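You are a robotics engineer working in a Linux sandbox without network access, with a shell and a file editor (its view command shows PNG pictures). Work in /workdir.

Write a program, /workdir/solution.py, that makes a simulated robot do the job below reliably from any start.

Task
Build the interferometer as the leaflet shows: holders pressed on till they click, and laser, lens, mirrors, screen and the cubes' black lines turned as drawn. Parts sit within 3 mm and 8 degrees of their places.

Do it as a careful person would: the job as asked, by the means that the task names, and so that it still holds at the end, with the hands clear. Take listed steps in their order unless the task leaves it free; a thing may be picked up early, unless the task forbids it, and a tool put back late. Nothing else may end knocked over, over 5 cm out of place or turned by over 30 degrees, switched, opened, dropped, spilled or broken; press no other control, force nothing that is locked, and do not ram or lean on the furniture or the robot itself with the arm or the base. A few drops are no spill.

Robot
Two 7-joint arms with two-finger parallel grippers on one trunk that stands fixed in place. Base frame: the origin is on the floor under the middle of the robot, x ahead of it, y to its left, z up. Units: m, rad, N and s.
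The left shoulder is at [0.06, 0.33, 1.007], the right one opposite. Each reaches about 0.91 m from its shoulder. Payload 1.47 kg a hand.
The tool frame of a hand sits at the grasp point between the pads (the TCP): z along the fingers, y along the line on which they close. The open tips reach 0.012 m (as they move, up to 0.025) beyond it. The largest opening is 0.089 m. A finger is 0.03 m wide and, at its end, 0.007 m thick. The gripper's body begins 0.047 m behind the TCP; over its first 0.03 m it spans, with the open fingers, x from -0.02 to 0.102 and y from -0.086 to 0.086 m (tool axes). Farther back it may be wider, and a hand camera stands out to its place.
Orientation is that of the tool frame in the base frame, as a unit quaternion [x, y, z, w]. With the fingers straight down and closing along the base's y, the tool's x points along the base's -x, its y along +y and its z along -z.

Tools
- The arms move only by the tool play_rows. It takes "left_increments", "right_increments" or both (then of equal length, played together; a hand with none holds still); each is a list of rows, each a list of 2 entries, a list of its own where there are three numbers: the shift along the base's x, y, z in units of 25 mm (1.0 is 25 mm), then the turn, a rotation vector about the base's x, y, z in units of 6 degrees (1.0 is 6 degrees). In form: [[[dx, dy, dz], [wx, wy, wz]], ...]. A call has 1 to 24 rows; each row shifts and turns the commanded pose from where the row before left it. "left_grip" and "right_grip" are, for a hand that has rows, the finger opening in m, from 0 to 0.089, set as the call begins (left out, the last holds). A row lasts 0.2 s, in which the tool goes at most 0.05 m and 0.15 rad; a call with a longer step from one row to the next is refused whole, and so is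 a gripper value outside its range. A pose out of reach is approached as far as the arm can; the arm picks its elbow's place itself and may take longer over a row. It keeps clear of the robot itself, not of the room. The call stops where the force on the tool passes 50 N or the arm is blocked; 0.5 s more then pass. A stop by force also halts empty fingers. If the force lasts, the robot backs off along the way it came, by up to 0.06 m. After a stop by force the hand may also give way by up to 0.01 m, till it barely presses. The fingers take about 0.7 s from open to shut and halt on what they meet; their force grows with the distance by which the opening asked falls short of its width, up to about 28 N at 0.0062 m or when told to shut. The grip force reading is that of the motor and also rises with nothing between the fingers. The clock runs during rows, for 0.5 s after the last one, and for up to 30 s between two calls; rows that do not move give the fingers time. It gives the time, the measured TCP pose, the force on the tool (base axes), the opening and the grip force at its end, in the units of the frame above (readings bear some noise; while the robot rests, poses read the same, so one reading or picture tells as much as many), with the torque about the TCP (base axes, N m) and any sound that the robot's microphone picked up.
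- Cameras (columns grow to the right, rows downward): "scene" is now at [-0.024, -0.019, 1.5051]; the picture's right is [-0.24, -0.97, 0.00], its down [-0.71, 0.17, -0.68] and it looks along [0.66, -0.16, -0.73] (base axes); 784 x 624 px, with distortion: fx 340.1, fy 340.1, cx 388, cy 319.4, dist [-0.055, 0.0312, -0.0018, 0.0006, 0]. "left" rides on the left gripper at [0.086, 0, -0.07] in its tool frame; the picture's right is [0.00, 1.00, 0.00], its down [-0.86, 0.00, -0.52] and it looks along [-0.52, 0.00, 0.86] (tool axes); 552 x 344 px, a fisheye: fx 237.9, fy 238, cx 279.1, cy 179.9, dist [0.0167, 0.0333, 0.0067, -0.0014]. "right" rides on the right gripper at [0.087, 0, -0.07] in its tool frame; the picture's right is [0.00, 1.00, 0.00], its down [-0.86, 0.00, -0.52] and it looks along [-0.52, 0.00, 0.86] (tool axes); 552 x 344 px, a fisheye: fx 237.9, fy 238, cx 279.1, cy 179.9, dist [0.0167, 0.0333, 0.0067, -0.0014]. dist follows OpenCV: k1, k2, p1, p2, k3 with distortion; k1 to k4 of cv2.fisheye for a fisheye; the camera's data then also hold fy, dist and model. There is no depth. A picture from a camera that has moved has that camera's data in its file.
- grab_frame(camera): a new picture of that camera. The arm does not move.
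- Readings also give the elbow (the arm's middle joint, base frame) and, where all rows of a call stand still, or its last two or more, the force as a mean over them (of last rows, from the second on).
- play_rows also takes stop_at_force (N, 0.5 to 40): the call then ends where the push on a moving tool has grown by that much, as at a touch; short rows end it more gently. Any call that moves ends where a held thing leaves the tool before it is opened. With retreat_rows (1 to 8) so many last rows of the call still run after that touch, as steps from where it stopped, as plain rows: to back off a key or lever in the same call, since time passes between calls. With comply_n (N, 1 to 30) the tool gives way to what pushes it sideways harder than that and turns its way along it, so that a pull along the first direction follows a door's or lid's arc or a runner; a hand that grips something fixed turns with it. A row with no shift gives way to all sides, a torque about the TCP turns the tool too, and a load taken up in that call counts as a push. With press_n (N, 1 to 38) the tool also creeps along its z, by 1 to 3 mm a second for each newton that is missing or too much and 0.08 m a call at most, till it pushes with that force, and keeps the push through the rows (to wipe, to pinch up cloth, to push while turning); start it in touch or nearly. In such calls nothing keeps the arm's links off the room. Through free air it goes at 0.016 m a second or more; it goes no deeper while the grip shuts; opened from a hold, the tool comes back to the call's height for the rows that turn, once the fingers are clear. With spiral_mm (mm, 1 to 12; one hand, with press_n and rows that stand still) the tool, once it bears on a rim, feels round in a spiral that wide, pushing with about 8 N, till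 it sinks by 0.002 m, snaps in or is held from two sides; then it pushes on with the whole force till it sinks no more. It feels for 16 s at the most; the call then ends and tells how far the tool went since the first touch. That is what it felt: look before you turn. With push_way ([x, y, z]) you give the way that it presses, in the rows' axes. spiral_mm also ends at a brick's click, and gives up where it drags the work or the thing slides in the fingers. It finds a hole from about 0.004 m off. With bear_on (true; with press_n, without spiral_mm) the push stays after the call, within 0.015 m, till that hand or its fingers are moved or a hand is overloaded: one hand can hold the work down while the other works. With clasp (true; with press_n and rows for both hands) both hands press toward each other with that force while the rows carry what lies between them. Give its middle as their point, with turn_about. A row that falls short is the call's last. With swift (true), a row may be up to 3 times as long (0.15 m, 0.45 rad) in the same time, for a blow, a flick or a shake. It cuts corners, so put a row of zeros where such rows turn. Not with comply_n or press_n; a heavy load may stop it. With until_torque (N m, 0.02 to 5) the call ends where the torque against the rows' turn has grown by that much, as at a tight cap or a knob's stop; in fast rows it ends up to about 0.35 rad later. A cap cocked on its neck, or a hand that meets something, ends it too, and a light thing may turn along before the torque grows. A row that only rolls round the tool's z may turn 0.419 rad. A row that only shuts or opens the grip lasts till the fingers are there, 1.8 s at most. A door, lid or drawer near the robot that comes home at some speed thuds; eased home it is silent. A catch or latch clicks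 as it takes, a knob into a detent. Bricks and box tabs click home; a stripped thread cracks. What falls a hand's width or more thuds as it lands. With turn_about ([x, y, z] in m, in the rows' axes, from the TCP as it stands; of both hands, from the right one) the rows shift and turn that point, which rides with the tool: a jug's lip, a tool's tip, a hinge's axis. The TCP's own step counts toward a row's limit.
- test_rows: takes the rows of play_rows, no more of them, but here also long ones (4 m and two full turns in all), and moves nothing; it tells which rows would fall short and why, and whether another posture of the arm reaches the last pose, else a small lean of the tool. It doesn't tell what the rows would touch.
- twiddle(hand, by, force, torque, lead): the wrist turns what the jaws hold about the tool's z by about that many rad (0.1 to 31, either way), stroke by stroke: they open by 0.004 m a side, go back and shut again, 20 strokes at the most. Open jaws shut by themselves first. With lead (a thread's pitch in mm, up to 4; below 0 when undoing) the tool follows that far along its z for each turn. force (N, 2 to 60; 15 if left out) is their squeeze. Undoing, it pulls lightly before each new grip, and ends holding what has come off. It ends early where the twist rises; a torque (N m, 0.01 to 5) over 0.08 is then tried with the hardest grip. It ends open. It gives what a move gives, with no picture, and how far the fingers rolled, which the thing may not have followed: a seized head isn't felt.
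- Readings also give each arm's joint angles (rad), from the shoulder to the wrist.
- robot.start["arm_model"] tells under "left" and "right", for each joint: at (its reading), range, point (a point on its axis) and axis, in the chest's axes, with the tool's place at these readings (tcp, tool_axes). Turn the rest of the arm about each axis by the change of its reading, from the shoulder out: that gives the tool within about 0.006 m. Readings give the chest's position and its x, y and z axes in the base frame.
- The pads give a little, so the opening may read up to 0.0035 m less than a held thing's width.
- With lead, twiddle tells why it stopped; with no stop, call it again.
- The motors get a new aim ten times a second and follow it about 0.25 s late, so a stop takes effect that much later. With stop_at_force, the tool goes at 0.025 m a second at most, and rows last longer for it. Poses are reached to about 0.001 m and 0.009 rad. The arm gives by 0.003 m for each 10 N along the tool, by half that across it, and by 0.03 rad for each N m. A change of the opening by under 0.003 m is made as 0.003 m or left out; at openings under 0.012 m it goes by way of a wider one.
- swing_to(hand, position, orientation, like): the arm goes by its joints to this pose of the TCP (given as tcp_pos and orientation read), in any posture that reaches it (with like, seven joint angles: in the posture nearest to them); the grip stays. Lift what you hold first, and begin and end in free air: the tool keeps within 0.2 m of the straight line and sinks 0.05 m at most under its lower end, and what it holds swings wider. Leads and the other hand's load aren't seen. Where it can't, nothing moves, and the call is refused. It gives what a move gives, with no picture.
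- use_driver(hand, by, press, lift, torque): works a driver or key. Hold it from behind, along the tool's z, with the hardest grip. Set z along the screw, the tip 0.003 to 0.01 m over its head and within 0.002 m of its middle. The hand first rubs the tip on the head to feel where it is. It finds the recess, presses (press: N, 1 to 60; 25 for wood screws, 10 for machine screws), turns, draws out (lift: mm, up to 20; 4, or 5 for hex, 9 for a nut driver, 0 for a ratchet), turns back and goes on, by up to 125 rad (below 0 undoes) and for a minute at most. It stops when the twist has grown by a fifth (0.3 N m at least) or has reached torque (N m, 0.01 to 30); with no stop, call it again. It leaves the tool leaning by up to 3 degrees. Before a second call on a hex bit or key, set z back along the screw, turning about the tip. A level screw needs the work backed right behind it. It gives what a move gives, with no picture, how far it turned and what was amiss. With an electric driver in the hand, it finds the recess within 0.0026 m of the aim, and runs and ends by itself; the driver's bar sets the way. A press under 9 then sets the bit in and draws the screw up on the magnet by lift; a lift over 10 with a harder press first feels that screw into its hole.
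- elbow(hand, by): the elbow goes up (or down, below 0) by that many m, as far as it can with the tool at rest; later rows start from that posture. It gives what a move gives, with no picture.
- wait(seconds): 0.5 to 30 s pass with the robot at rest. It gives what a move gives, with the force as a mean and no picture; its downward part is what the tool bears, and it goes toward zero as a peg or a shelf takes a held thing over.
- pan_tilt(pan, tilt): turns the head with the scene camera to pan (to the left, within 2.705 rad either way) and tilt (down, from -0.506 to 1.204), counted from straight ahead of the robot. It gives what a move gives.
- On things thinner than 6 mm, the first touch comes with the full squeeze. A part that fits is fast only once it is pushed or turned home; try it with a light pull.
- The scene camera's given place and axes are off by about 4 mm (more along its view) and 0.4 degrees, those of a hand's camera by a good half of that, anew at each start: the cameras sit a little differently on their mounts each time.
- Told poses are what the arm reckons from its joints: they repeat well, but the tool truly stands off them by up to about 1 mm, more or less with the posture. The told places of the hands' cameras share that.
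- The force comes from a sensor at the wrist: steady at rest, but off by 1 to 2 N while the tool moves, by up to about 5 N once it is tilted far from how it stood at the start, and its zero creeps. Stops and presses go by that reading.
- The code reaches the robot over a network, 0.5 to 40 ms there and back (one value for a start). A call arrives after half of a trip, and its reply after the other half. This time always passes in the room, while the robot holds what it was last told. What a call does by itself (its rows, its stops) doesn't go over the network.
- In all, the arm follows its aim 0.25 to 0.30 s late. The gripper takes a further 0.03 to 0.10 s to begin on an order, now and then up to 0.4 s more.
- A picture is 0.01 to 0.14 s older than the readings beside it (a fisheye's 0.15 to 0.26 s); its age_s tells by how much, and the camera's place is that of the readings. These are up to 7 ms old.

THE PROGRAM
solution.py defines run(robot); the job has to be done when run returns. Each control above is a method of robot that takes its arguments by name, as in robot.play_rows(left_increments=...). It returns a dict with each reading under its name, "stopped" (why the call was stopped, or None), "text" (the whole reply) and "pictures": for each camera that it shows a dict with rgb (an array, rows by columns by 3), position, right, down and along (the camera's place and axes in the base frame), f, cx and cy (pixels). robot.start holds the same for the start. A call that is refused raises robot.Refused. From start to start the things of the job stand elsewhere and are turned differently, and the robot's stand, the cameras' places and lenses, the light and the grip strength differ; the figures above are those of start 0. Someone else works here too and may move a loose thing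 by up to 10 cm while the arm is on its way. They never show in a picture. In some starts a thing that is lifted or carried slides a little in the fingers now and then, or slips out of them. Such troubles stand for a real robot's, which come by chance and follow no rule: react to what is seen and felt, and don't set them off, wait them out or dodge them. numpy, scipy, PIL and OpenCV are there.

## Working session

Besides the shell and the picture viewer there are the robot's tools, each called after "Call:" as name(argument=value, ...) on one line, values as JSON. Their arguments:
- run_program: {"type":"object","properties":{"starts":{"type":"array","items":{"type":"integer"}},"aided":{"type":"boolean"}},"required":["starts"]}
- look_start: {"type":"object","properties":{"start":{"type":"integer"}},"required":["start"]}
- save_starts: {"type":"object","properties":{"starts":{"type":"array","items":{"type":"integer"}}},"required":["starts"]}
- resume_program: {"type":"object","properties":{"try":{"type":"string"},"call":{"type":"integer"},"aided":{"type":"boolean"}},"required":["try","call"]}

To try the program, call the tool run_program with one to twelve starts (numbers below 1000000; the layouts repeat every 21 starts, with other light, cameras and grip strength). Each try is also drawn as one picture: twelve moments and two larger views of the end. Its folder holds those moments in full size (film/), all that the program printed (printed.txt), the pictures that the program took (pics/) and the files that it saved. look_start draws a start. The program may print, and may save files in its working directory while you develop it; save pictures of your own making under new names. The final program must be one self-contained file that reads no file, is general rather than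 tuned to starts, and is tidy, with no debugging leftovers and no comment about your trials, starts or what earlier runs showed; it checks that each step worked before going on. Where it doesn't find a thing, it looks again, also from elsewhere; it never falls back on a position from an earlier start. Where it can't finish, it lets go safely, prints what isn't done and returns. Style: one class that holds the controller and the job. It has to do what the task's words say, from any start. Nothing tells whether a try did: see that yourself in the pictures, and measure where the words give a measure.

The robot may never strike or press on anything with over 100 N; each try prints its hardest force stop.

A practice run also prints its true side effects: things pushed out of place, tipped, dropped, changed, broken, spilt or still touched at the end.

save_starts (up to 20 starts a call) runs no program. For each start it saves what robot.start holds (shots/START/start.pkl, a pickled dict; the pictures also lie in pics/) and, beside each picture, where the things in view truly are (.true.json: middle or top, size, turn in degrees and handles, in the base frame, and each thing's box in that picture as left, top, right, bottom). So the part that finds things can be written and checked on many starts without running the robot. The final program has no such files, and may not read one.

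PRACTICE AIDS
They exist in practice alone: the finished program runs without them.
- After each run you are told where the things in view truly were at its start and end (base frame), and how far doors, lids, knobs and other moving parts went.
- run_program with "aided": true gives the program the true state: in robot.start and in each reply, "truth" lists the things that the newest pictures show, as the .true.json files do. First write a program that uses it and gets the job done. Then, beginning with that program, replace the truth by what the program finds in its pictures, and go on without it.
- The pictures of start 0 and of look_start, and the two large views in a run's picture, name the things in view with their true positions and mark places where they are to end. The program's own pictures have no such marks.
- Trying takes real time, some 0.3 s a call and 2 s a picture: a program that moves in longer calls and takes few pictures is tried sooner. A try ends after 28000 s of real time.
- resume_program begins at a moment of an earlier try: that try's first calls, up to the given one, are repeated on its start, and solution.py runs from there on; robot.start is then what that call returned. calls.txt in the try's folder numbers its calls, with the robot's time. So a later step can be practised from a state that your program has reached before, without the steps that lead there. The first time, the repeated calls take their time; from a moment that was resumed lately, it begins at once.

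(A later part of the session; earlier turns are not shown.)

```bash
cd /workdir && cat dev/p1.py
```

```text
"""Builds the Mach-Zehnder interferometer of the leaflet, guided by the hand cameras.

The right arm finds the board by its dots and the parts by matching their shapes and colours to its
pictures. It then works through the leaflet: a holder counts once it has clicked or withstands a
pull, any other part once it is seen to sit as drawn. What has slipped or been moved is looked for
and taken anew; the left arm only helps with what lies out of the right one's reach.

Poses are 4 x 4 matrices in the base frame. A part's own frame has its origin in the middle of
its foot, z up and x along its longer side. The board's frame lies in the middle of its top,
with x along the long side toward the screen's end and y toward the label.
"""
import heapq
from copy import copy
from functools import cache
from itertools import islice, takewhile
from types import SimpleNamespace as Record

import cv2
import numpy as np
from scipy.ndimage import maximum_filter
from scipy.optimize import least_squares
from scipy.spatial import ConvexHull, KDTree
from scipy.spatial.transform import Rotation

MM = 1e-3
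DEG = np.pi / 180
X, Y, Z = np.eye(3)


def changed(record, **fields):
    return Record(**{**vars(record), **fields})


# ---------------------------------------------------------------- poses

def pose_of(place=(0, 0, 0), turn=(0, 0, 0)):
    """The pose at a place, turned by a rotation vector."""
    pose = np.eye(4)
    pose[:3, :3] = cv2.Rodrigues(np.array(turn, float))[0]
    pose[:3, 3] = place
    return pose


def upright(place, yaw):
    return pose_of(place, yaw * Z)


def shifted(pose, by):
    return pose_of(by) @ pose


def turned(pose, about, turn):
    """The pose after a turn about a point, given as a rotation vector."""
    return pose_of(about, turn) @ shifted(pose, -about)


def inverse(pose):
    return np.linalg.inv(pose)


def put(pose, points):
    return points @ pose[:3, :3].T + pose[:3, 3]


def turn_of(pose):
    return Rotation.from_matrix(pose[:3, :3]).as_rotvec()


def yaw_of(pose):
    return np.arctan2(pose[1, 0] - pose[0, 1], pose[0, 0] + pose[1, 1])


def heading_of(hand):
    return np.arctan2(hand[0, 1], -hand[1, 1])


def wrap(angle, period=2 * np.pi):
    return (angle + period / 2) % period - period / 2


def norm(vectors):
    return np.linalg.norm(vectors, axis=-1)


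def unit(vectors):
    return vectors / (norm(vectors)[..., None] + 1e-12)


def lattice(xs, ys=None):
    """The points of a level grid, as rows."""
    return np.array([(x, y, 0.0) for x in xs for y in (xs if ys is None else ys)])


def spread_out(places, gap):
    """The places, without those that are within a gap of an earlier one."""
    kept = []
    while len(places):
        kept.append(places[0])
        places = places[norm(places - places[0]) > gap]
    return kept


def is_near(one, other, angle=6 * DEG, gap=4 * MM):
    change = inverse(one) @ other
    return norm(change[:3, 3]) < gap and norm(turn_of(change)) < angle


def is_standing(pose):
    return pose[2, 2] > np.cos(12 * DEG)


def hand_pose(place, heading, lean=0.0):
    """Fingers down, the camera's side toward `heading`, the tips swung that way by `lean`."""
    return upright(place, heading) @ pose_of(turn=-lean * Y) @ np.diag([1.0, -1, -1, 1])


# ---------------------------------------------------------------- shapes, in mm

# Lower and upper bounds of log(red / green), log(blue / green) and log(brightness),
# each counted from the table's own colour.
COLOURS = {
    'bench': ((-0.08, -0.12, -1), (0.08, 0.12, 0.5)),
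    'black': ((-0.05, -0.30, -9), (0.60, 0.30, -0.45)),
    'dark': ((0.16, -0.25, -9), (0.55, 0.25, -0.25)),
    'metal': ((0.20, -0.30, -1.3), (0.55, 0.15, 9)),
    'white': ((0.20, -0.20, -0.5), (0.45, 0.22, 9)),
    'mirror': ((-9, -0.45, -9), (0.62, 9, 9)),
    'glass': ((0.07, -0.08, -1.3), (0.28, 0.20, 9)),
    'blue': ((-9, 0.33, -9), (0.32, 9, 9)),
    'green': ((-9, -9, -9), (0.0, -0.25, 9)),
    'red': ((0.88, -0.8, -9), (9, 0.2, 9)),
    'orange': ((0.58, -9, -9), (1.2, -0.30, 9)),
    'brass': ((0.40, -9, -9), (0.90, -0.40, 9)),
}
BENCH_COLOUR, WHITE = np.ravel(COLOURS['bench']), np.ravel(COLOURS['white'])
FACETS = 20


def prism(colour, outline, low, high, axis=2):
    """A convex solid: its bounding planes, points on its edges and spots on its faces.

    An edge point holds place, run, the normals of both faces and whether these only stand
    for one round face. A spot holds place, normal, area and the bounds of its colour.
    """
    def point(flat, level):
        return np.roll([*flat, level], axis + 1)

    def run(a, b, one, other, soft=False):
        count = int(np.clip(norm(b - a) / 3, 1, 8))
        piece = (b - a) / count * MM
        return [[*(a * MM + (i + 0.5) * piece), *piece, *one, *other, soft] for i in range(count)]

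    corners = np.array(outline, float)
    sides = np.roll(corners, -1, 0) - corners
    normals = [point(n, 0) for n in unit(sides[:, ::-1] * [1, -1])]
    up, middle, is_round = point((0, 0), 1), corners.mean(0), len(corners) > 4
    planes, edges, spots = [[*up, high * MM], [*-up, -low * MM]], [], []
    for i, (a, side, normal) in enumerate(zip(corners, sides, normals)):
        planes.append([*normal, normal @ point(a, 0) * MM])
        edges += run(point(a, low), point(a, high), normal, normals[i - 1], is_round)
        wedge = norm(side) * (normal @ point(a - middle, 0)) / 2
        for level, out, inward in ((low, -up, 0.3), (high, up, 0.7)):
            edges += run(point(a, level), point(a + side, level), normal, out)
            for along in (0.5,) if is_round else (0.25, 0.75):
                rim, share = a + along * side, 1 if is_round else 0.5
                spots.append([*point(rim, low + inward * (high - low)) * MM, *normal,
                              share * norm(side) * (high - low) / 2])
                spots.append([*point(middle + 0.65 * (rim - middle), level) * MM, *out,
                              share * wedge])
    bounds = np.tile(np.ravel(COLOURS[colour]), (len(spots), 1))
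    return Record(planes=np.resize(planes, (FACETS + 2, 4)), edges=np.array(edges),
                  spots=np.c_[spots, bounds],
                  corners=[point(a, level) * MM for a in corners for level in (low, high)])


def box(colour, x, y, z):
    return prism(colour, [(x[0], y[0]), (x[1], y[0]), (x[1], y[1]), (x[0], y[1])], *z)


def slab(colour, length, depth, z):
    return box(colour, (-length / 2, length / 2), (-depth / 2, depth / 2), z)


def slot(colour, length, depth, z):
    """The four walls of a slot, by its outer size."""
    x, y = length / 2, depth / 2
    return [box(colour, (-x, x), (-y, 2.5 - y), z), box(colour, (-x, x), (y - 2.5, y), z),
            box(colour, (-x, 2.5 - x), (-y, y), z), box(colour, (x - 2.5, x), (-y, y), z)]


def rod(colour, radius, span, axis=2, middle=(0, 0)):
    angles = (np.arange(FACETS) + 0.5) * 2 * np.pi / FACETS
    return prism(colour, middle + radius * np.c_[np.cos(angles), np.sin(angles)], *span, axis)


def stripe(start, end, aside):
    """Points along a mark on a face: each with a plain one to either side, and the normal."""
    normal = unit(np.cross(np.subtract(end, start), aside))
    return [[*(point + np.outer([0, 1, -1], aside)) * MM, normal]
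            for point in np.linspace(start, end, 7)]


def shape(solids):
    edges = np.vstack([solid.edges for solid in solids])
    return Record(edges=edges, spots=np.vstack([solid.spots for solid in solids]),
                  corners=np.vstack([solid.corners for solid in solids]),
                  planes=np.array([solid.planes for solid in solids]), height=edges[:, 2].max())


def resting_poses(points, downs):
    """The poses in which a body lies on a floor, with each of some directions roughly down."""
    planes, poses = ConvexHull(points).equations, []
    gaps = -planes @ [0, 0, 0.55 * points[:, 2].max(), 1]
    for down in downs:
        *normal, offset = planes[np.argmax(planes[:, :3] @ down / gaps)]
        poses.append(pose_of(-offset * Z, Rotation.align_vectors(-Z, normal)[0].as_rotvec()))
    return poses


def handles_at(model, pose, width, exact):
    """The handle at a pose whose y is the closing line, and for an exact one, some a little askew.

    An exact handle tells how the part sits between the pads; the others only serve to lift it.
    """
    points = model.edges[::2, :3]
    wider = points[np.abs(put(inverse(pose), points)[:, 1]) > width / 2 + MM]
    handle = Record(pose=pose, width=width, wider=wider, exact=exact)
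    return [handle] + [changed(handle, pose=pose @ pose_of(turn=11 * DEG * axis), exact=False)
                       for axis in (X, -X, Z, -Z) if exact]


def flips_about(middle):
    """The 24 ways to turn a part about its middle by quarter turns."""
    return [turned(np.eye(4), middle, turn) for turn in Rotation.create_group('O').as_rotvec()]


def kind(name, solids, ways, grips, contact, tips, sides, seat=None, sink=0, faces=None, marks=()):
    """One kind of part. The first solid is its body, by whose colour it is found.

    ways: how many turns about z look alike (0: round).
    grips: the hand's heading in degrees and the width, for each way to take it upright.
    contact: the point to have between the pads then. tips: the lowest that the fingers may reach.
    sides: what may point down once it has fallen over.
    seat: the height at which it bears the next part. sink: how deep it goes into what bears it.
    faces: the point and the width for a further pinch along y.
    marks: the stripes on it that tell which way round it is.
    """
    model, body = shape(solids), solids[0].edges[:, 2]
    middle = np.array([contact[0] * MM, 0, (body.min() + body.max()) / 2])
    grips = [(heading * DEG, width * MM) for heading, width in grips]
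    places = [(upright(middle, heading), width, True) for heading, width in grips]
    for way in (0, np.pi):
        places.append((pose_of(model.height / 2 * Z, (way - np.pi / 2) * X), model.height, True))
        if faces:
            places.append((upright(np.multiply(faces[0], MM), way), faces[1] * MM, True))
    if any(solid is SHAFT for solid in solids):
        places += [(upright(z * Z, way * DEG), 12.6 * MM, False)
                   for z in (0.01, 0.028) for way in range(0, 360, 15)]
    corners = np.array(solids[0].corners) if marks else model.corners
    twins = [flip for flip in flips_about(middle)
             if KDTree(corners).query(put(flip, corners))[0].max() < MM]
    return Record(
        name=name, **vars(model), ways=ways, colour=solids[0].spots[0, 7:], grips=grips,
        handles=[handle for place in places for handle in handles_at(model, *place)],
        contact=np.array(contact) * MM, middle=middle, tips=tips * MM, seat=seat and seat * MM,
        sink=sink * MM, rests=resting_poses(model.corners, [-Z, *sides]),
        marks=np.reshape(marks, (-1, 4, 3)), twins=twins)


def by_ends(width):
    return [(90, width), (270, width)]


def by_sides(width):
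    return [(0, width), (180, width)]


SHAFT = rod('metal', 6.3, (0, 48))
BLACK_LINE = prism('dark', [(-10.7, -12.3), (12.3, 10.7), (10.7, 12.3), (-12.3, -10.7)], 24, 25.15)
CROSSES = [point for way in (1, -1) for x, z in ((1, 0), (0, 1), (-1, 0), (0, -1))
           for point in stripe((5 * x, -2.7 * way, 25 + 5 * z), (13 * x, -2.7 * way, 25 + 13 * z),
                               (-3 * z * way, 0, 3 * x * way))]
HOLDER = kind(
    'holder', [rod('black', 12.5, (3, 43)), rod('metal', 15.5, (0, 4.5)),
               rod('metal', 9.6, (42, 43.15)), rod('black', 6.3, (42, 43.3))],
    0, [(heading, 25) for heading in range(0, 360, 15)], (0, 0, 25), 7, [X, Z], seat=12, sink=7.5)
LENS = kind(
    'lens post', [rod('dark', 16.75, (-6, 6), 1, (64, 0)), SHAFT,
                  rod('glass', 11, (-6.15, 6.15), 1, (64, 0))],
    2, by_ends(33.5), (0, 0, 64), 48, [Y, -Y, X], sink=31, faces=((0, 0, 64), 12))
CRADLE = kind(
    'laser cradle', [slab('dark', 58, 26, (46, 57)), SHAFT],
    2, by_ends(58) + by_sides(26), (0, 0, 51), 36, [Y, -Y, X, Z], seat=50.5, sink=31)
CLIP = kind(
    'screen clip', [slab('green', 58, 13, (46, 60.5)), SHAFT],
    2, by_ends(58), (0, 0, 53), 36, [Y, -Y, Z], seat=50.5, sink=31, faces=((0, 0, 53), 13))
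MOUNT = kind(
    'kinematic mount', [slab('dark', 40, 16, (46, 59)), box('dark', (-15, 15), (8, 15), (46, 76)),
                        rod('brass', 5.3, (18.5, 25), 1, (70, -9)),
                        rod('brass', 5.3, (18.5, 25), 1, (53, 9)), SHAFT],
    1, by_ends(40), (0, 0, 52), 36, [Y, -Y, X, -X], seat=50.5, sink=31, faces=((6, 8.5, 53), 33))
STAGE = kind(
    'cube table', [slab('blue', 33, 33, (46, 56)), SHAFT],
    4, by_ends(33) + by_sides(33), (0, 0, 51), 36, [Y, -Y, X, -X, Z], seat=50.5, sink=31)
CUBE = kind(
    'beam splitter cube', [slab('glass', 24.6, 24.6, (0, 25)), BLACK_LINE],
    2, by_ends(25) + by_sides(25), (0, 0, 17), 8.5, [Y, -Y, X, -X, Z], sink=5.5,
    marks=stripe((-6, -6, 25.2), (6, 6, 25.2), (-3.5, 3.5, 0)))
LASER = kind(
    'laser', [slab('red', 50, 18, (0, 25)), rod('brass', 6, (24, 35), 0, (0, 13.5)),
              prism('brass', [(-8, -6), (16, 0), (-8, 6)], 24, 25.15)],
    1, by_sides(18) + by_ends(60.4), (5.1, 0, 17), 9, [Y, -Y, -X, Z], sink=6.5,
    marks=stripe((1, 1.5, 25.2), (1, -1.5, 25.2), (18, 0, 0)))
SCREEN = kind(
    'screen', [slab('white', 50, 5, (0, 50))],
    2, by_ends(50), (0, 0, 32), 15, [Y, -Y], sink=10, marks=CROSSES)
MIRROR = kind(
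    'mirror slide', [slab('orange', 32, 8, (0, 36)), rod('mirror', 12.5, (-4.15, -3), 1, (18, 0))],
    1, by_ends(32), (0, -8, 24), 12, [Y, -Y, X, -X], sink=8.5)

# The racks' places, each with its piece of the plate, in the frame of the part that stands there.
POST_SOCKET = shape([slab('white', 30, 82, (-5, 0)), rod('white', 12.5, (0, 23))])
SLIDE_SOCKET = shape([slab('white', 56, 66, (-5, 0)), *slot('white', 39, 15, (0, 8.5))])
SCREEN_SOCKET = shape([slab('white', 56, 66, (-5, 0)), *slot('white', 58, 12, (0, 11))])

# The leaflet: the studs on the board, and picture by picture what goes on which, with its turn.
STUDS = {
    'screen': (112.5, 75), 'second cube': (112.5, 0), 'far mirror': (37.5, 0),
    'near mirror': (112.5, -75), 'first cube': (37.5, -75), 'lens': (-37.5, -75),
    'laser': (-112.5, -75),
}
PICTURES = [
    [(HOLDER, stud, 0) for stud in STUDS],
    [(LENS, 'lens', 90), (CRADLE, 'laser', 0), (CLIP, 'screen', 0)],
    [(STAGE, 'second cube', 0), (STAGE, 'first cube', 0),
     (MOUNT, 'far mirror', 45), (MOUNT, 'near mirror', -135)],
    [(CUBE, 'second cube', 0), (CUBE, 'first cube', 0), (LASER, 'laser', 0), (SCREEN, 'screen', 0)],
    [(MIRROR, 'far mirror', 45), (MIRROR, 'near mirror', -135)],
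]
STEPS = [Record(picture=number, stud=stud, kind=model, turn=turn * DEG)
         for number, entries in enumerate(PICTURES) for model, stud, turn in entries]
KINDS = [STAGE, CLIP, LASER, MIRROR, CUBE, CRADLE, MOUNT, HOLDER, LENS, SCREEN]
POSTS = [LENS, CRADLE, CLIP, STAGE, MOUNT]
TOPPLING = POSTS + [SCREEN]
RACKED = TOPPLING + [MIRROR]
< truncated lines 346-421 >
...e(np.float32)
    soft = np.log(image + 20)
    gx, gy = (cv2.Sobel(soft, cv2.CV_32F, i, 1 - i) / 8 for i in (1, 0))
    grain = np.dstack([(gx * gx - gy * gy).sum(2), (2 * gx * gy).sum(2)])
    grain /= maximum_filter((gx * gx + gy * gy).sum(2), 3)[..., None] + 0.05 ** 2
    boxes = finger_boxes(opening)
    view = Record(
        told=told, pose=told @ mount_error, hand=hand, image=image, grain=grain,
        tint=np.dstack([logs[..., 0] - logs[..., 1], logs[..., 2] - logs[..., 1], logs.mean(2)]),
        focal=np.array([picture['f'], picture['fy']]), bend=picture['dist'],
        centre=np.array([picture['cx'], picture['cy']]), colour_weight=1.0,
        fingers=moved_planes(hand, np.array(
            [np.c_[np.r_[np.eye(3), -np.eye(3)], np.r_[high, -low]] for low, high in boxes])))
    rows, columns = np.indices(image.shape[:2])
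    view.open = np.float32(in_frame(view, np.dstack([columns, rows])))
    for corners in boxes:
        pixels = project(view, put(hand, corners_of(corners)))
        cv2.fillConvexPoly(view.open, cv2.convexHull(np.int32(pixels)), 0)
    return view


def project(view, points):
    local = (points - view.pose[:3, 3]) @ view.pose[:3, :3]
    radius = norm(local[..., :2]) + 1e-12
    angle = np.arctan2(radius, local[..., 2])
    angle = angle * np.polyval([*view.bend[::-1], 1], angle * angle)
    return local[..., :2] * (angle / radius)[..., None] * view.focal + view.centre


def in_frame(view, pixels):
    """Within the picture, the fisheye's circle, and above the strip that the hand covers."""
    height, width = view.image.shape[:2]
    return ((pixels > 3).all(-1) & (pixels[..., 0] < width - 4) & (pixels[..., 1] < 0.92 * height)
            & (norm(pixels - view.centre) < 0.49 * width))


def sample(image, pixels):
    flat = pixels.reshape(len(pixels), -1, 2).astype(np.float32)
    values = cv2.remap(image, flat, None, cv2.INTER_LINEAR)
    return values.reshape(pixels.shape[:-1] + image.shape[2:])


def has_colour(tint, bounds):
    bounds, inside = np.float32(bounds), 0.5
    for i, softness in enumerate((0.08, 0.1, 0.3)):
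        margin = np.minimum(tint[..., i] - bounds[..., i], bounds[..., i + 3] - tint[..., i])
        inside = np.minimum(inside, margin / softness)
    return np.maximum(inside + 0.5, 0)


def hidden(points, eye, blinds):
    """Which points are hidden from the eye by groups of convex solids, given by their planes."""
    result = np.zeros(len(points), bool)
    for planes in blinds:
        normals = planes[..., :3].transpose(1, 0, 2)
        depth = normals @ points.T
        rate = (normals @ eye)[..., None] - depth + 1e-12
        reach = (planes[..., 3].T[..., None] - 0.05 * MM - depth) / rate
        result |= (np.where(rate < 0, reach, 0).max(0) < np.where(rate > 0, reach, 1).min(0)).any(0)
    return result


def aimed(view, things, place, level=0.0):
    """The view, knowing what may hide a place: fingers, things, and all that is below a level."""
    eye = view.pose[:3, 3]
    sight = eye + np.linspace(0, 1, 20)[:, None] * (place - eye)
    blinds = [moved_planes(thing.pose, thing.kind.planes) for thing in things
              if norm(sight - middle_of(thing)).min() < 0.065]
    return changed(view, blinds=[view.fingers, np.array([[[0, 0, 1, level]]])] + blinds)


def middle_of(thing):
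    return put(thing.pose, thing.kind.height / 2 * Z)


def showing(model, pose, view):
    """The edge points and spots that an aimed view shows of a part, and their share of all."""
    eye = put(inverse(pose), view.pose[:3, 3])
    edges, spots = model.edges, model.spots.copy()
    one, other = (((eye - edges[:, :3]) * edges[:, i:i + 3]).sum(1) > 0 for i in (6, 9))
    edges = edges[np.where(edges[:, 12] > 0, one != other, one | other)]
    spots[:, 6] *= (unit(eye - spots[:, :3]) * spots[:, 3:6]).sum(1)
    rows = np.vstack([edges, spots[spots[:, 6] > 0]])
    is_edge = np.arange(len(rows)) < len(edges)
    facing, points = ~hidden(rows[:, :3], eye, [model.planes]), put(pose, rows[:, :3])
    shown = (facing & in_frame(view, project(view, points))
             & ~hidden(points, view.pose[:3, 3], view.blinds))
    share = shown[is_edge].sum() / max(1, facing[is_edge].sum()) * (shown[~is_edge].sum() > 2)
    return rows[shown & is_edge], rows[shown & ~is_edge], share


def outline(view, pose, edges):
    """Edge points as pixels, the edges' normals there, and weights for their length."""
    pixels = project(view, put(pose, edges[:, :3]))
    run = project(view, put(pose, edges[:, :3] + edges[:, 3:6])) - pixels
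    return pixels, unit(run)[:, ::-1] * [-1, 1], np.minimum(norm(run) / 4, 1)


def with_grain(normals, grain):
    """How well a picture's grain runs along edges that have these normals, from -1 to 1."""
    x, y = normals[..., 0], normals[..., 1]
    return (x * x - y * y) * grain[..., 0] + 2 * x * y * grain[..., 1]


def marking(model, pose, views, things):
    """How clearly a part's marks show where a pose has them, from 0 to 1."""
    found, weight = UNMARKED * 0.3, 0.3
    points, normals = put(pose, model.marks[:, :3]), model.marks[:, 3] @ pose[:3, :3].T
    for view in views if len(points) else ():
        eye, pixels = view.pose[:3, 3], project(view, points)
        weights = np.maximum((unit(eye - points[:, 0]) * normals).sum(1) - 0.2, 0)
        weights[hidden(points[:, 0], eye, aimed(view, things, points[0, 0]).blinds)
                | ~in_frame(view, pixels).all(1)] = 0
        on, one, other = np.log(sample(view.image, pixels) + 25).transpose(1, 0, 2)
        found += weights @ np.sqrt(np.clip(((one - on) * (other - on)).mean(1) / 0.2 ** 2, 0, 1))
        weight += weights.sum()
    return found / weight


def likeness(model, pose, views, shifts=np.zeros((1, 3))):
    """How well edges and colours agree with a part at a pose, for each of some small shifts.

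    It runs from 0 to nearly 1, and is 0 where too little of the part would show.
    """
    def swept(rows):
        points = put(pose, rows[:, :3])
        pixels = project(view, points)
        slopes = (project(view, points[:, None] + MM * np.eye(3)) - pixels[:, None]) / MM
        return pixels[:, None] + shifts @ slopes

    scores = []
    for view in views:
        edges, spots, share = showing(model, pose, view)
        if share < 0.25:
            continue
        _, normals, lengths = outline(view, pose, edges)
        edge = lengths @ with_grain(normals[:, None], sample(view.grain, swept(edges)))
        areas = np.sqrt(spots[:, 6])
        colour = areas @ has_colour(sample(view.tint, swept(spots)), spots[:, None, 7:])
        scores.append(np.sqrt(np.maximum(edge, 0) / lengths.sum())
                      * (colour / areas.sum()) ** view.colour_weight)
    return np.mean(scores, 0) if scores else np.zeros(len(shifts))


def best_match(model, poses, views, reach):
    """The score and pose of the best match among the poses, each shifted by up to `reach`."""
    step = norm(put(poses[0], model.contact) - views[0].pose[:3, 3]) / 170
    shifts = lattice(np.arange(-np.ceil(reach / step), np.ceil(reach / step) + 1) * step)
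    scores = np.array([likeness(model, pose, views, shifts) for pose in poses])
    i, j = np.unravel_index(scores.argmax(), scores.shape)
    return scores[i, j], shifted(poses[i], shifts[j])


def find_edges(view, pixels, normals, reach):
    """The offset of the nearest clear edge along each normal, and a weight for it."""
    offsets = np.arange(-reach - 0.75, reach + 0.8, 0.25)
    values = sample(view.image, pixels[:, None] + offsets[:, None] * normals[:, None])
    slope, offsets = norm(values[:, 4:] - values[:, :-4]), offsets[3:-3]
    before, here, after = slope[:, :-2], slope[:, 1:-1], slope[:, 2:]
    peaks = (here > before) & (here >= after)
    index = (peaks * np.sqrt(here) * np.exp(-(offsets / reach) ** 2)).argmax(1)
    at = np.arange(len(index)), index
    a, b, c = before[at], here[at], after[at]
    fine = np.clip(0.125 * (a - c) / np.minimum(a - 2 * b + c, -1e-6), -0.25, 0.25)
    return offsets[index] + fine, peaks[at] * np.minimum(b / (4 + 0.08 * values.mean((1, 2))), 1)


def fit_part(model, pose, views, spread, axes=np.eye(3), expected=None):
    """Draws a part's pose onto the edges in some views.

    spread tells by how many mm and degrees, along and about the axes (columns) through the part's
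    contact point, it may differ from the expected pose.
    """
    expected = pose if expected is None else expected
    pivot = pose_of(put(expected, model.contact))
    pivot[:3, :3] = axes
    scale = np.array(spread) * np.repeat([MM, DEG], 3)

    def posed(change):
        return pivot @ pose_of(*np.split(change * scale, 2)) @ inverse(pivot) @ expected

    start = inverse(pivot) @ pose @ inverse(expected) @ pivot
    change = np.r_[start[:3, 3], turn_of(start)] / scale
    for reach in (3, 2.5, 2, 2, 1.5, 1.5):
        rows = [np.zeros((1, 8))]
        for view in views:
            edges = showing(model, posed(change), view)[0]
            if len(edges) < 12:
                continue
            pixels, normals, lengths = outline(view, posed(change), edges)
            offsets, clarity = find_edges(view, pixels, normals, reach)
            moved = project(view, np.array([put(posed(change + nudge), edges[:, :3])
                                            for nudge in 0.01 * np.eye(6)]))
            rows.append(np.c_[((moved - pixels) * normals).sum(2).T / 0.01, offsets,
                              clarity * lengths])
        rows = np.vstack(rows)
        slopes, offsets, weights, step = rows[:, :6], rows[:, 6], rows[:, 7], np.zeros(6)
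        for _ in range(4):
            trust = weights / (1 + ((offsets - slopes @ step) / (0.4 * reach)) ** 2) / 0.8 ** 2
            step = np.linalg.solve(slopes.T * trust @ slopes + np.eye(6),
                                   slopes.T @ (trust * offsets) - change)
        change = change + step
    return posed(change)


# ---------------------------------------------------------------- the board

def search_board(view, level, yaws):
    """A rough pose of the board, from its pale plate and its red beams seen from above."""
    cell, half = 4 * MM, 52
    xs, ys = np.arange(0.25, 1.15, cell), np.arange(-0.9, 0.45, cell)
    pixels = project(view, np.stack(np.broadcast_arrays(xs[:, None], ys, level), -1))
    tint = sample(view.tint, pixels) * in_frame(view, pixels)[..., None]
    plate = has_colour(tint, WHITE)
    beams = np.clip(tint[..., 0] - 0.42, 0, 0.2) * 5 * (cv2.blur(plate, (7, 7)) > 0.4)
    seen = cv2.GaussianBlur(np.dstack([plate, beams]).astype(np.float32), (0, 0), 1)
    best = -1, None
    for yaw in yaws:
        def cells(points):
            flat = put(upright((0, 0, 0), yaw), np.c_[points, np.zeros(len(points))])
            return np.int32((flat[:, 1::-1] / cell + half) * 16)

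        sketch = np.zeros((2, 2 * half + 1, 2 * half + 1), np.float32)
        corners = np.array([(-1, -1), (1, -1), (1, 1), (-1, 1)]) * BOARD_SIZE / 2
        cv2.fillConvexPoly(sketch[0], cells(corners), 1, shift=4)
        for ends in BEAMS:
            cv2.polylines(sketch[1], [cells(np.array([STUDS[e] for e in ends]) * MM)], False, 3,
                          shift=4)
        scores = cv2.matchTemplate(seen, np.dstack(sketch), cv2.TM_CCOEFF_NORMED)
        i, j = np.unravel_index(scores.argmax(), scores.shape)
        if scores[i, j] > best[0]:
            best = scores[i, j], upright((xs[i + half], ys[j + half], level), yaw)
    return best[1]


def find_dots(view, board, reach, dots=DOTS):
    """Those dots of the board's grid that show clean, and their pixels."""
    patch = lattice(np.arange(-9, 9.1, 0.6) * MM)
    radius, grey = norm(patch), view.image.mean(2)
    ring = (radius > 4.6 * MM) & (radius < 7 * MM)
    places = dots.copy()
    for limit in (reach, 5 * MM, 4.4 * MM):
        values = sample(grey, project(view, put(board, places[:, None] + patch)))
        ground = np.median(values[:, ring], axis=1) + 1e-3
        ink = np.clip(0.9 - values / ground[:, None], 0, 1) * (radius < limit)
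        places += ink @ patch / (ink.sum(1)[:, None] + 1e-6)
    pixels = project(view, put(board, places))
    clean = ((values[:, ring].std(1) < 0.065 * ground) & (ink.max(1) > 0.12) & (ground > 30)
             & in_frame(view, pixels))
    return dots[clean], pixels[clean]


def is_off_by_rows(view, board):
    """Whether the board's rim or its red beams show that a pose is off by whole rows of dots."""
    pixels = project(view, put(board, DOTS))
    bare = has_colour(sample(view.tint, pixels), BENCH_COLOUR) * sample(view.open, pixels)
    dots, pixels = find_dots(view, board, 5 * MM, NO_DOTS)
    if (bare > 0.5).sum() > 4 or (norm(project(view, put(board, dots)) - pixels) < 1).sum() > 2:
        return True
    shifts = lattice(np.arange(-4, 5) * 25 * MM)[:, None, None]
    across = np.array([0, 1, -1])[:, None] * (X - Y) * 6 * MM
    pixels = project(view, put(board, shifts + BEAM_POINTS[:, None] + across))
    red = sample(view.tint, pixels)[..., 0]
    line = np.clip((red[..., 0] - red[..., 1:].max(2)) / 0.2, 0, 1) * (red.min(2) > 0.2)
    scores = (line * sample(view.open, pixels).min(2)).sum(1)
    return scores.max() > 1.2 * scores[len(scores) // 2] + 16


def fit_board(view, board, reaches=(7 * MM, 5 * MM)):
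    """The board's pose in a view from a near guess, or None where its marks don't bear that out."""
    scale = np.array([8 * MM, 8 * MM, 3 * MM, 0.4 * DEG, 0.4 * DEG, 3 * DEG])
    for reach in reaches:
        dots, pixels = find_dots(view, board, reach)
        if len(dots) < 10:
            return None

        def misfit(change):
            trial = board @ pose_of(*np.split(change * scale, 2))
            return np.r_[(project(view, put(trial, dots)) - pixels).ravel() / 0.15, change]

        fit = least_squares(misfit, np.zeros(6), loss='soft_l1')
        board = board @ pose_of(*np.split(fit.x * scale, 2))
    close = norm(project(view, put(board, dots)) - pixels) < 0.6
    return None if close.sum() < max(10, 0.7 * len(dots)) or is_off_by_rows(view, board) else board


def fit_mount(views, board, felt_height=None):
    """The hand camera's true offset from its told place, and the board's pose, from views of it."""
    def unpack(guess):
        return (pose_of(guess[:3] * MM, guess[3:6] * DEG),
                board @ upright(guess[6:9] * MM, guess[9] * DEG))

    def misfit(guess):
        error, level_board = unpack(guess)
        terms = [guess[:3] / 2.5, guess[3:6] / 0.25]
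        if felt_height is not None:
            terms.append([(level_board[2, 3] - felt_height) / (0.3 * MM)])
        for view in views:
            gap = inverse(view.told @ error) @ level_board @ inverse(view.board) @ view.pose
            far = max(1, (view.pose[2, 3] - board[2, 3]) / 0.25) ** 2
            terms += [gap[:3, 3] / (0.5 * MM * far), turn_of(gap) / (0.1 * DEG * far)]
        return np.concatenate(terms)

    return unpack(least_squares(misfit, np.zeros(10)).x)
```

```bash
cd /workdir && sed -n 344,423p dev/p1.py
```

```text
TOPPLING = POSTS + [SCREEN]
RACKED = TOPPLING + [MIRROR]
SOCKETS = {SCREEN.name: SCREEN_SOCKET, MIRROR.name: SLIDE_SOCKET,
           **{post.name: POST_SOCKET for post in POSTS}}
RACK_FLOOR = 5 * MM

BOARD_SIZE = np.array([300, 229]) * MM
BOARD_THICKNESS = 17.3 * MM
BENCH_HEIGHT = 0.74
BEAMS = [('laser', 'near mirror'), ('near mirror', 'screen'), ('first cube', 'far mirror'),
         ('far mirror', 'second cube')]
BEAM_POINTS = np.array([(*point, 0) for start, end in BEAMS
                        for point in np.linspace(STUDS[start], STUDS[end], 25)]) * MM
GRID = lattice(np.arange(-162.5, 163, 25) * MM, np.arange(-125, 126, 25) * MM)
DOTS = GRID[(np.abs(GRID[:, :2]) < BOARD_SIZE / 2).all(1)]
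NO_DOTS = GRID[(np.abs(GRID[:, :2]) > BOARD_SIZE / 2).any(1)]


# ---------------------------------------------------------------- the hand

WIDE_OPEN = 0.089
CAMERA = np.array([87, 0, -70]) * MM
BODY_BOXES = np.array([[(-22, -56, -77), (22, 56, -47)], [(-42, -60, -170), (42, 60, -77)],
                       [(68, -18, -100), (104, 18, -60)], [(42, -9, -130), (80, 9, -85)],
                       [(-45, -45, -290), (45, 45, -170)]]) * MM


def tip_length(opening):
    """How far the fingers reach past the TCP."""
    return np.interp(opening / MM, [20, 33, 58, 75, 89], [25, 24.5, 21, 16.5, 12]) * MM


def finger_boxes(opening):
    """The fingers, from their tips up, as boxes (lowest and highest corner) in the tool frame."""
    gap, tip, boxes = opening / 2 / MM, tip_length(opening) / MM, []
    for start, end, thick in ((0, 6, 8), (6, 13, 10), (13, 26, 13), (26, 40, 17), (40, 50, 28),
                              (50, 60, 39), (60, 95, 50)):
        boxes.append([(-15, gap, tip - end), (15, gap + thick, tip - start)])
        boxes.append([(-15, -gap - thick, tip - end), (15, -gap, tip - start)])
    return np.array(boxes) * MM


def corners_of(boxes):
    """The corners of a box or of several, as rows."""
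    return boxes[..., list(np.ndindex(2, 2, 2)), [0, 1, 2]].reshape(-1, 3)


def hand_boxes(opening):
    return np.vstack([finger_boxes(opening), BODY_BOXES])


def moved_planes(pose, planes):
    normals = planes[..., :3] @ pose[:3, :3].T
    return np.dstack([normals, planes[..., 3] + normals @ pose[:3, 3]])


# ---------------------------------------------------------------- pictures

LIKE = 0.27  # the least likeness at which a part counts as seen
UNMARKED = 0.3  # the marking that speaks neither for a pose nor against it


def bench_colour(image):
    """The table's colour in a picture, under any colour cast: the greenest of the dull colours."""
    pixels = image[::2, ::2].reshape(-1, 3)
    red, green, blue = pixels.T
    dull = (green > 40) & (green < 1.7 * red) & (blue > 0.66 * green) & (blue < 1.05 * green)
    greenness = dull * green / (red + 1)
    return np.percentile(pixels[greenness >= 0.9 * np.percentile(greenness, 96)], 60, axis=0)


def make_view(picture, hand, opening, mount_error):
    """A hand camera picture, made ready for measuring."""
    told = pose_of(picture['position'])
    told[:3, :3] = Rotation.from_matrix(
        np.c_[picture['right'], picture['down'], picture['along']]).as_matrix()
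    image = cv2.GaussianBlur(picture['rgb'].astype(np.float32), (0, 0), 0.7)
    logs = np.log((image + 6) / (bench_colour(image) + 6)).astype(np.float32)
    soft = np.log(image + 20)
    gx, gy = (cv2.Sobel(soft, cv2.CV_32F, i, 1 - i) / 8 for i in (1, 0))
```

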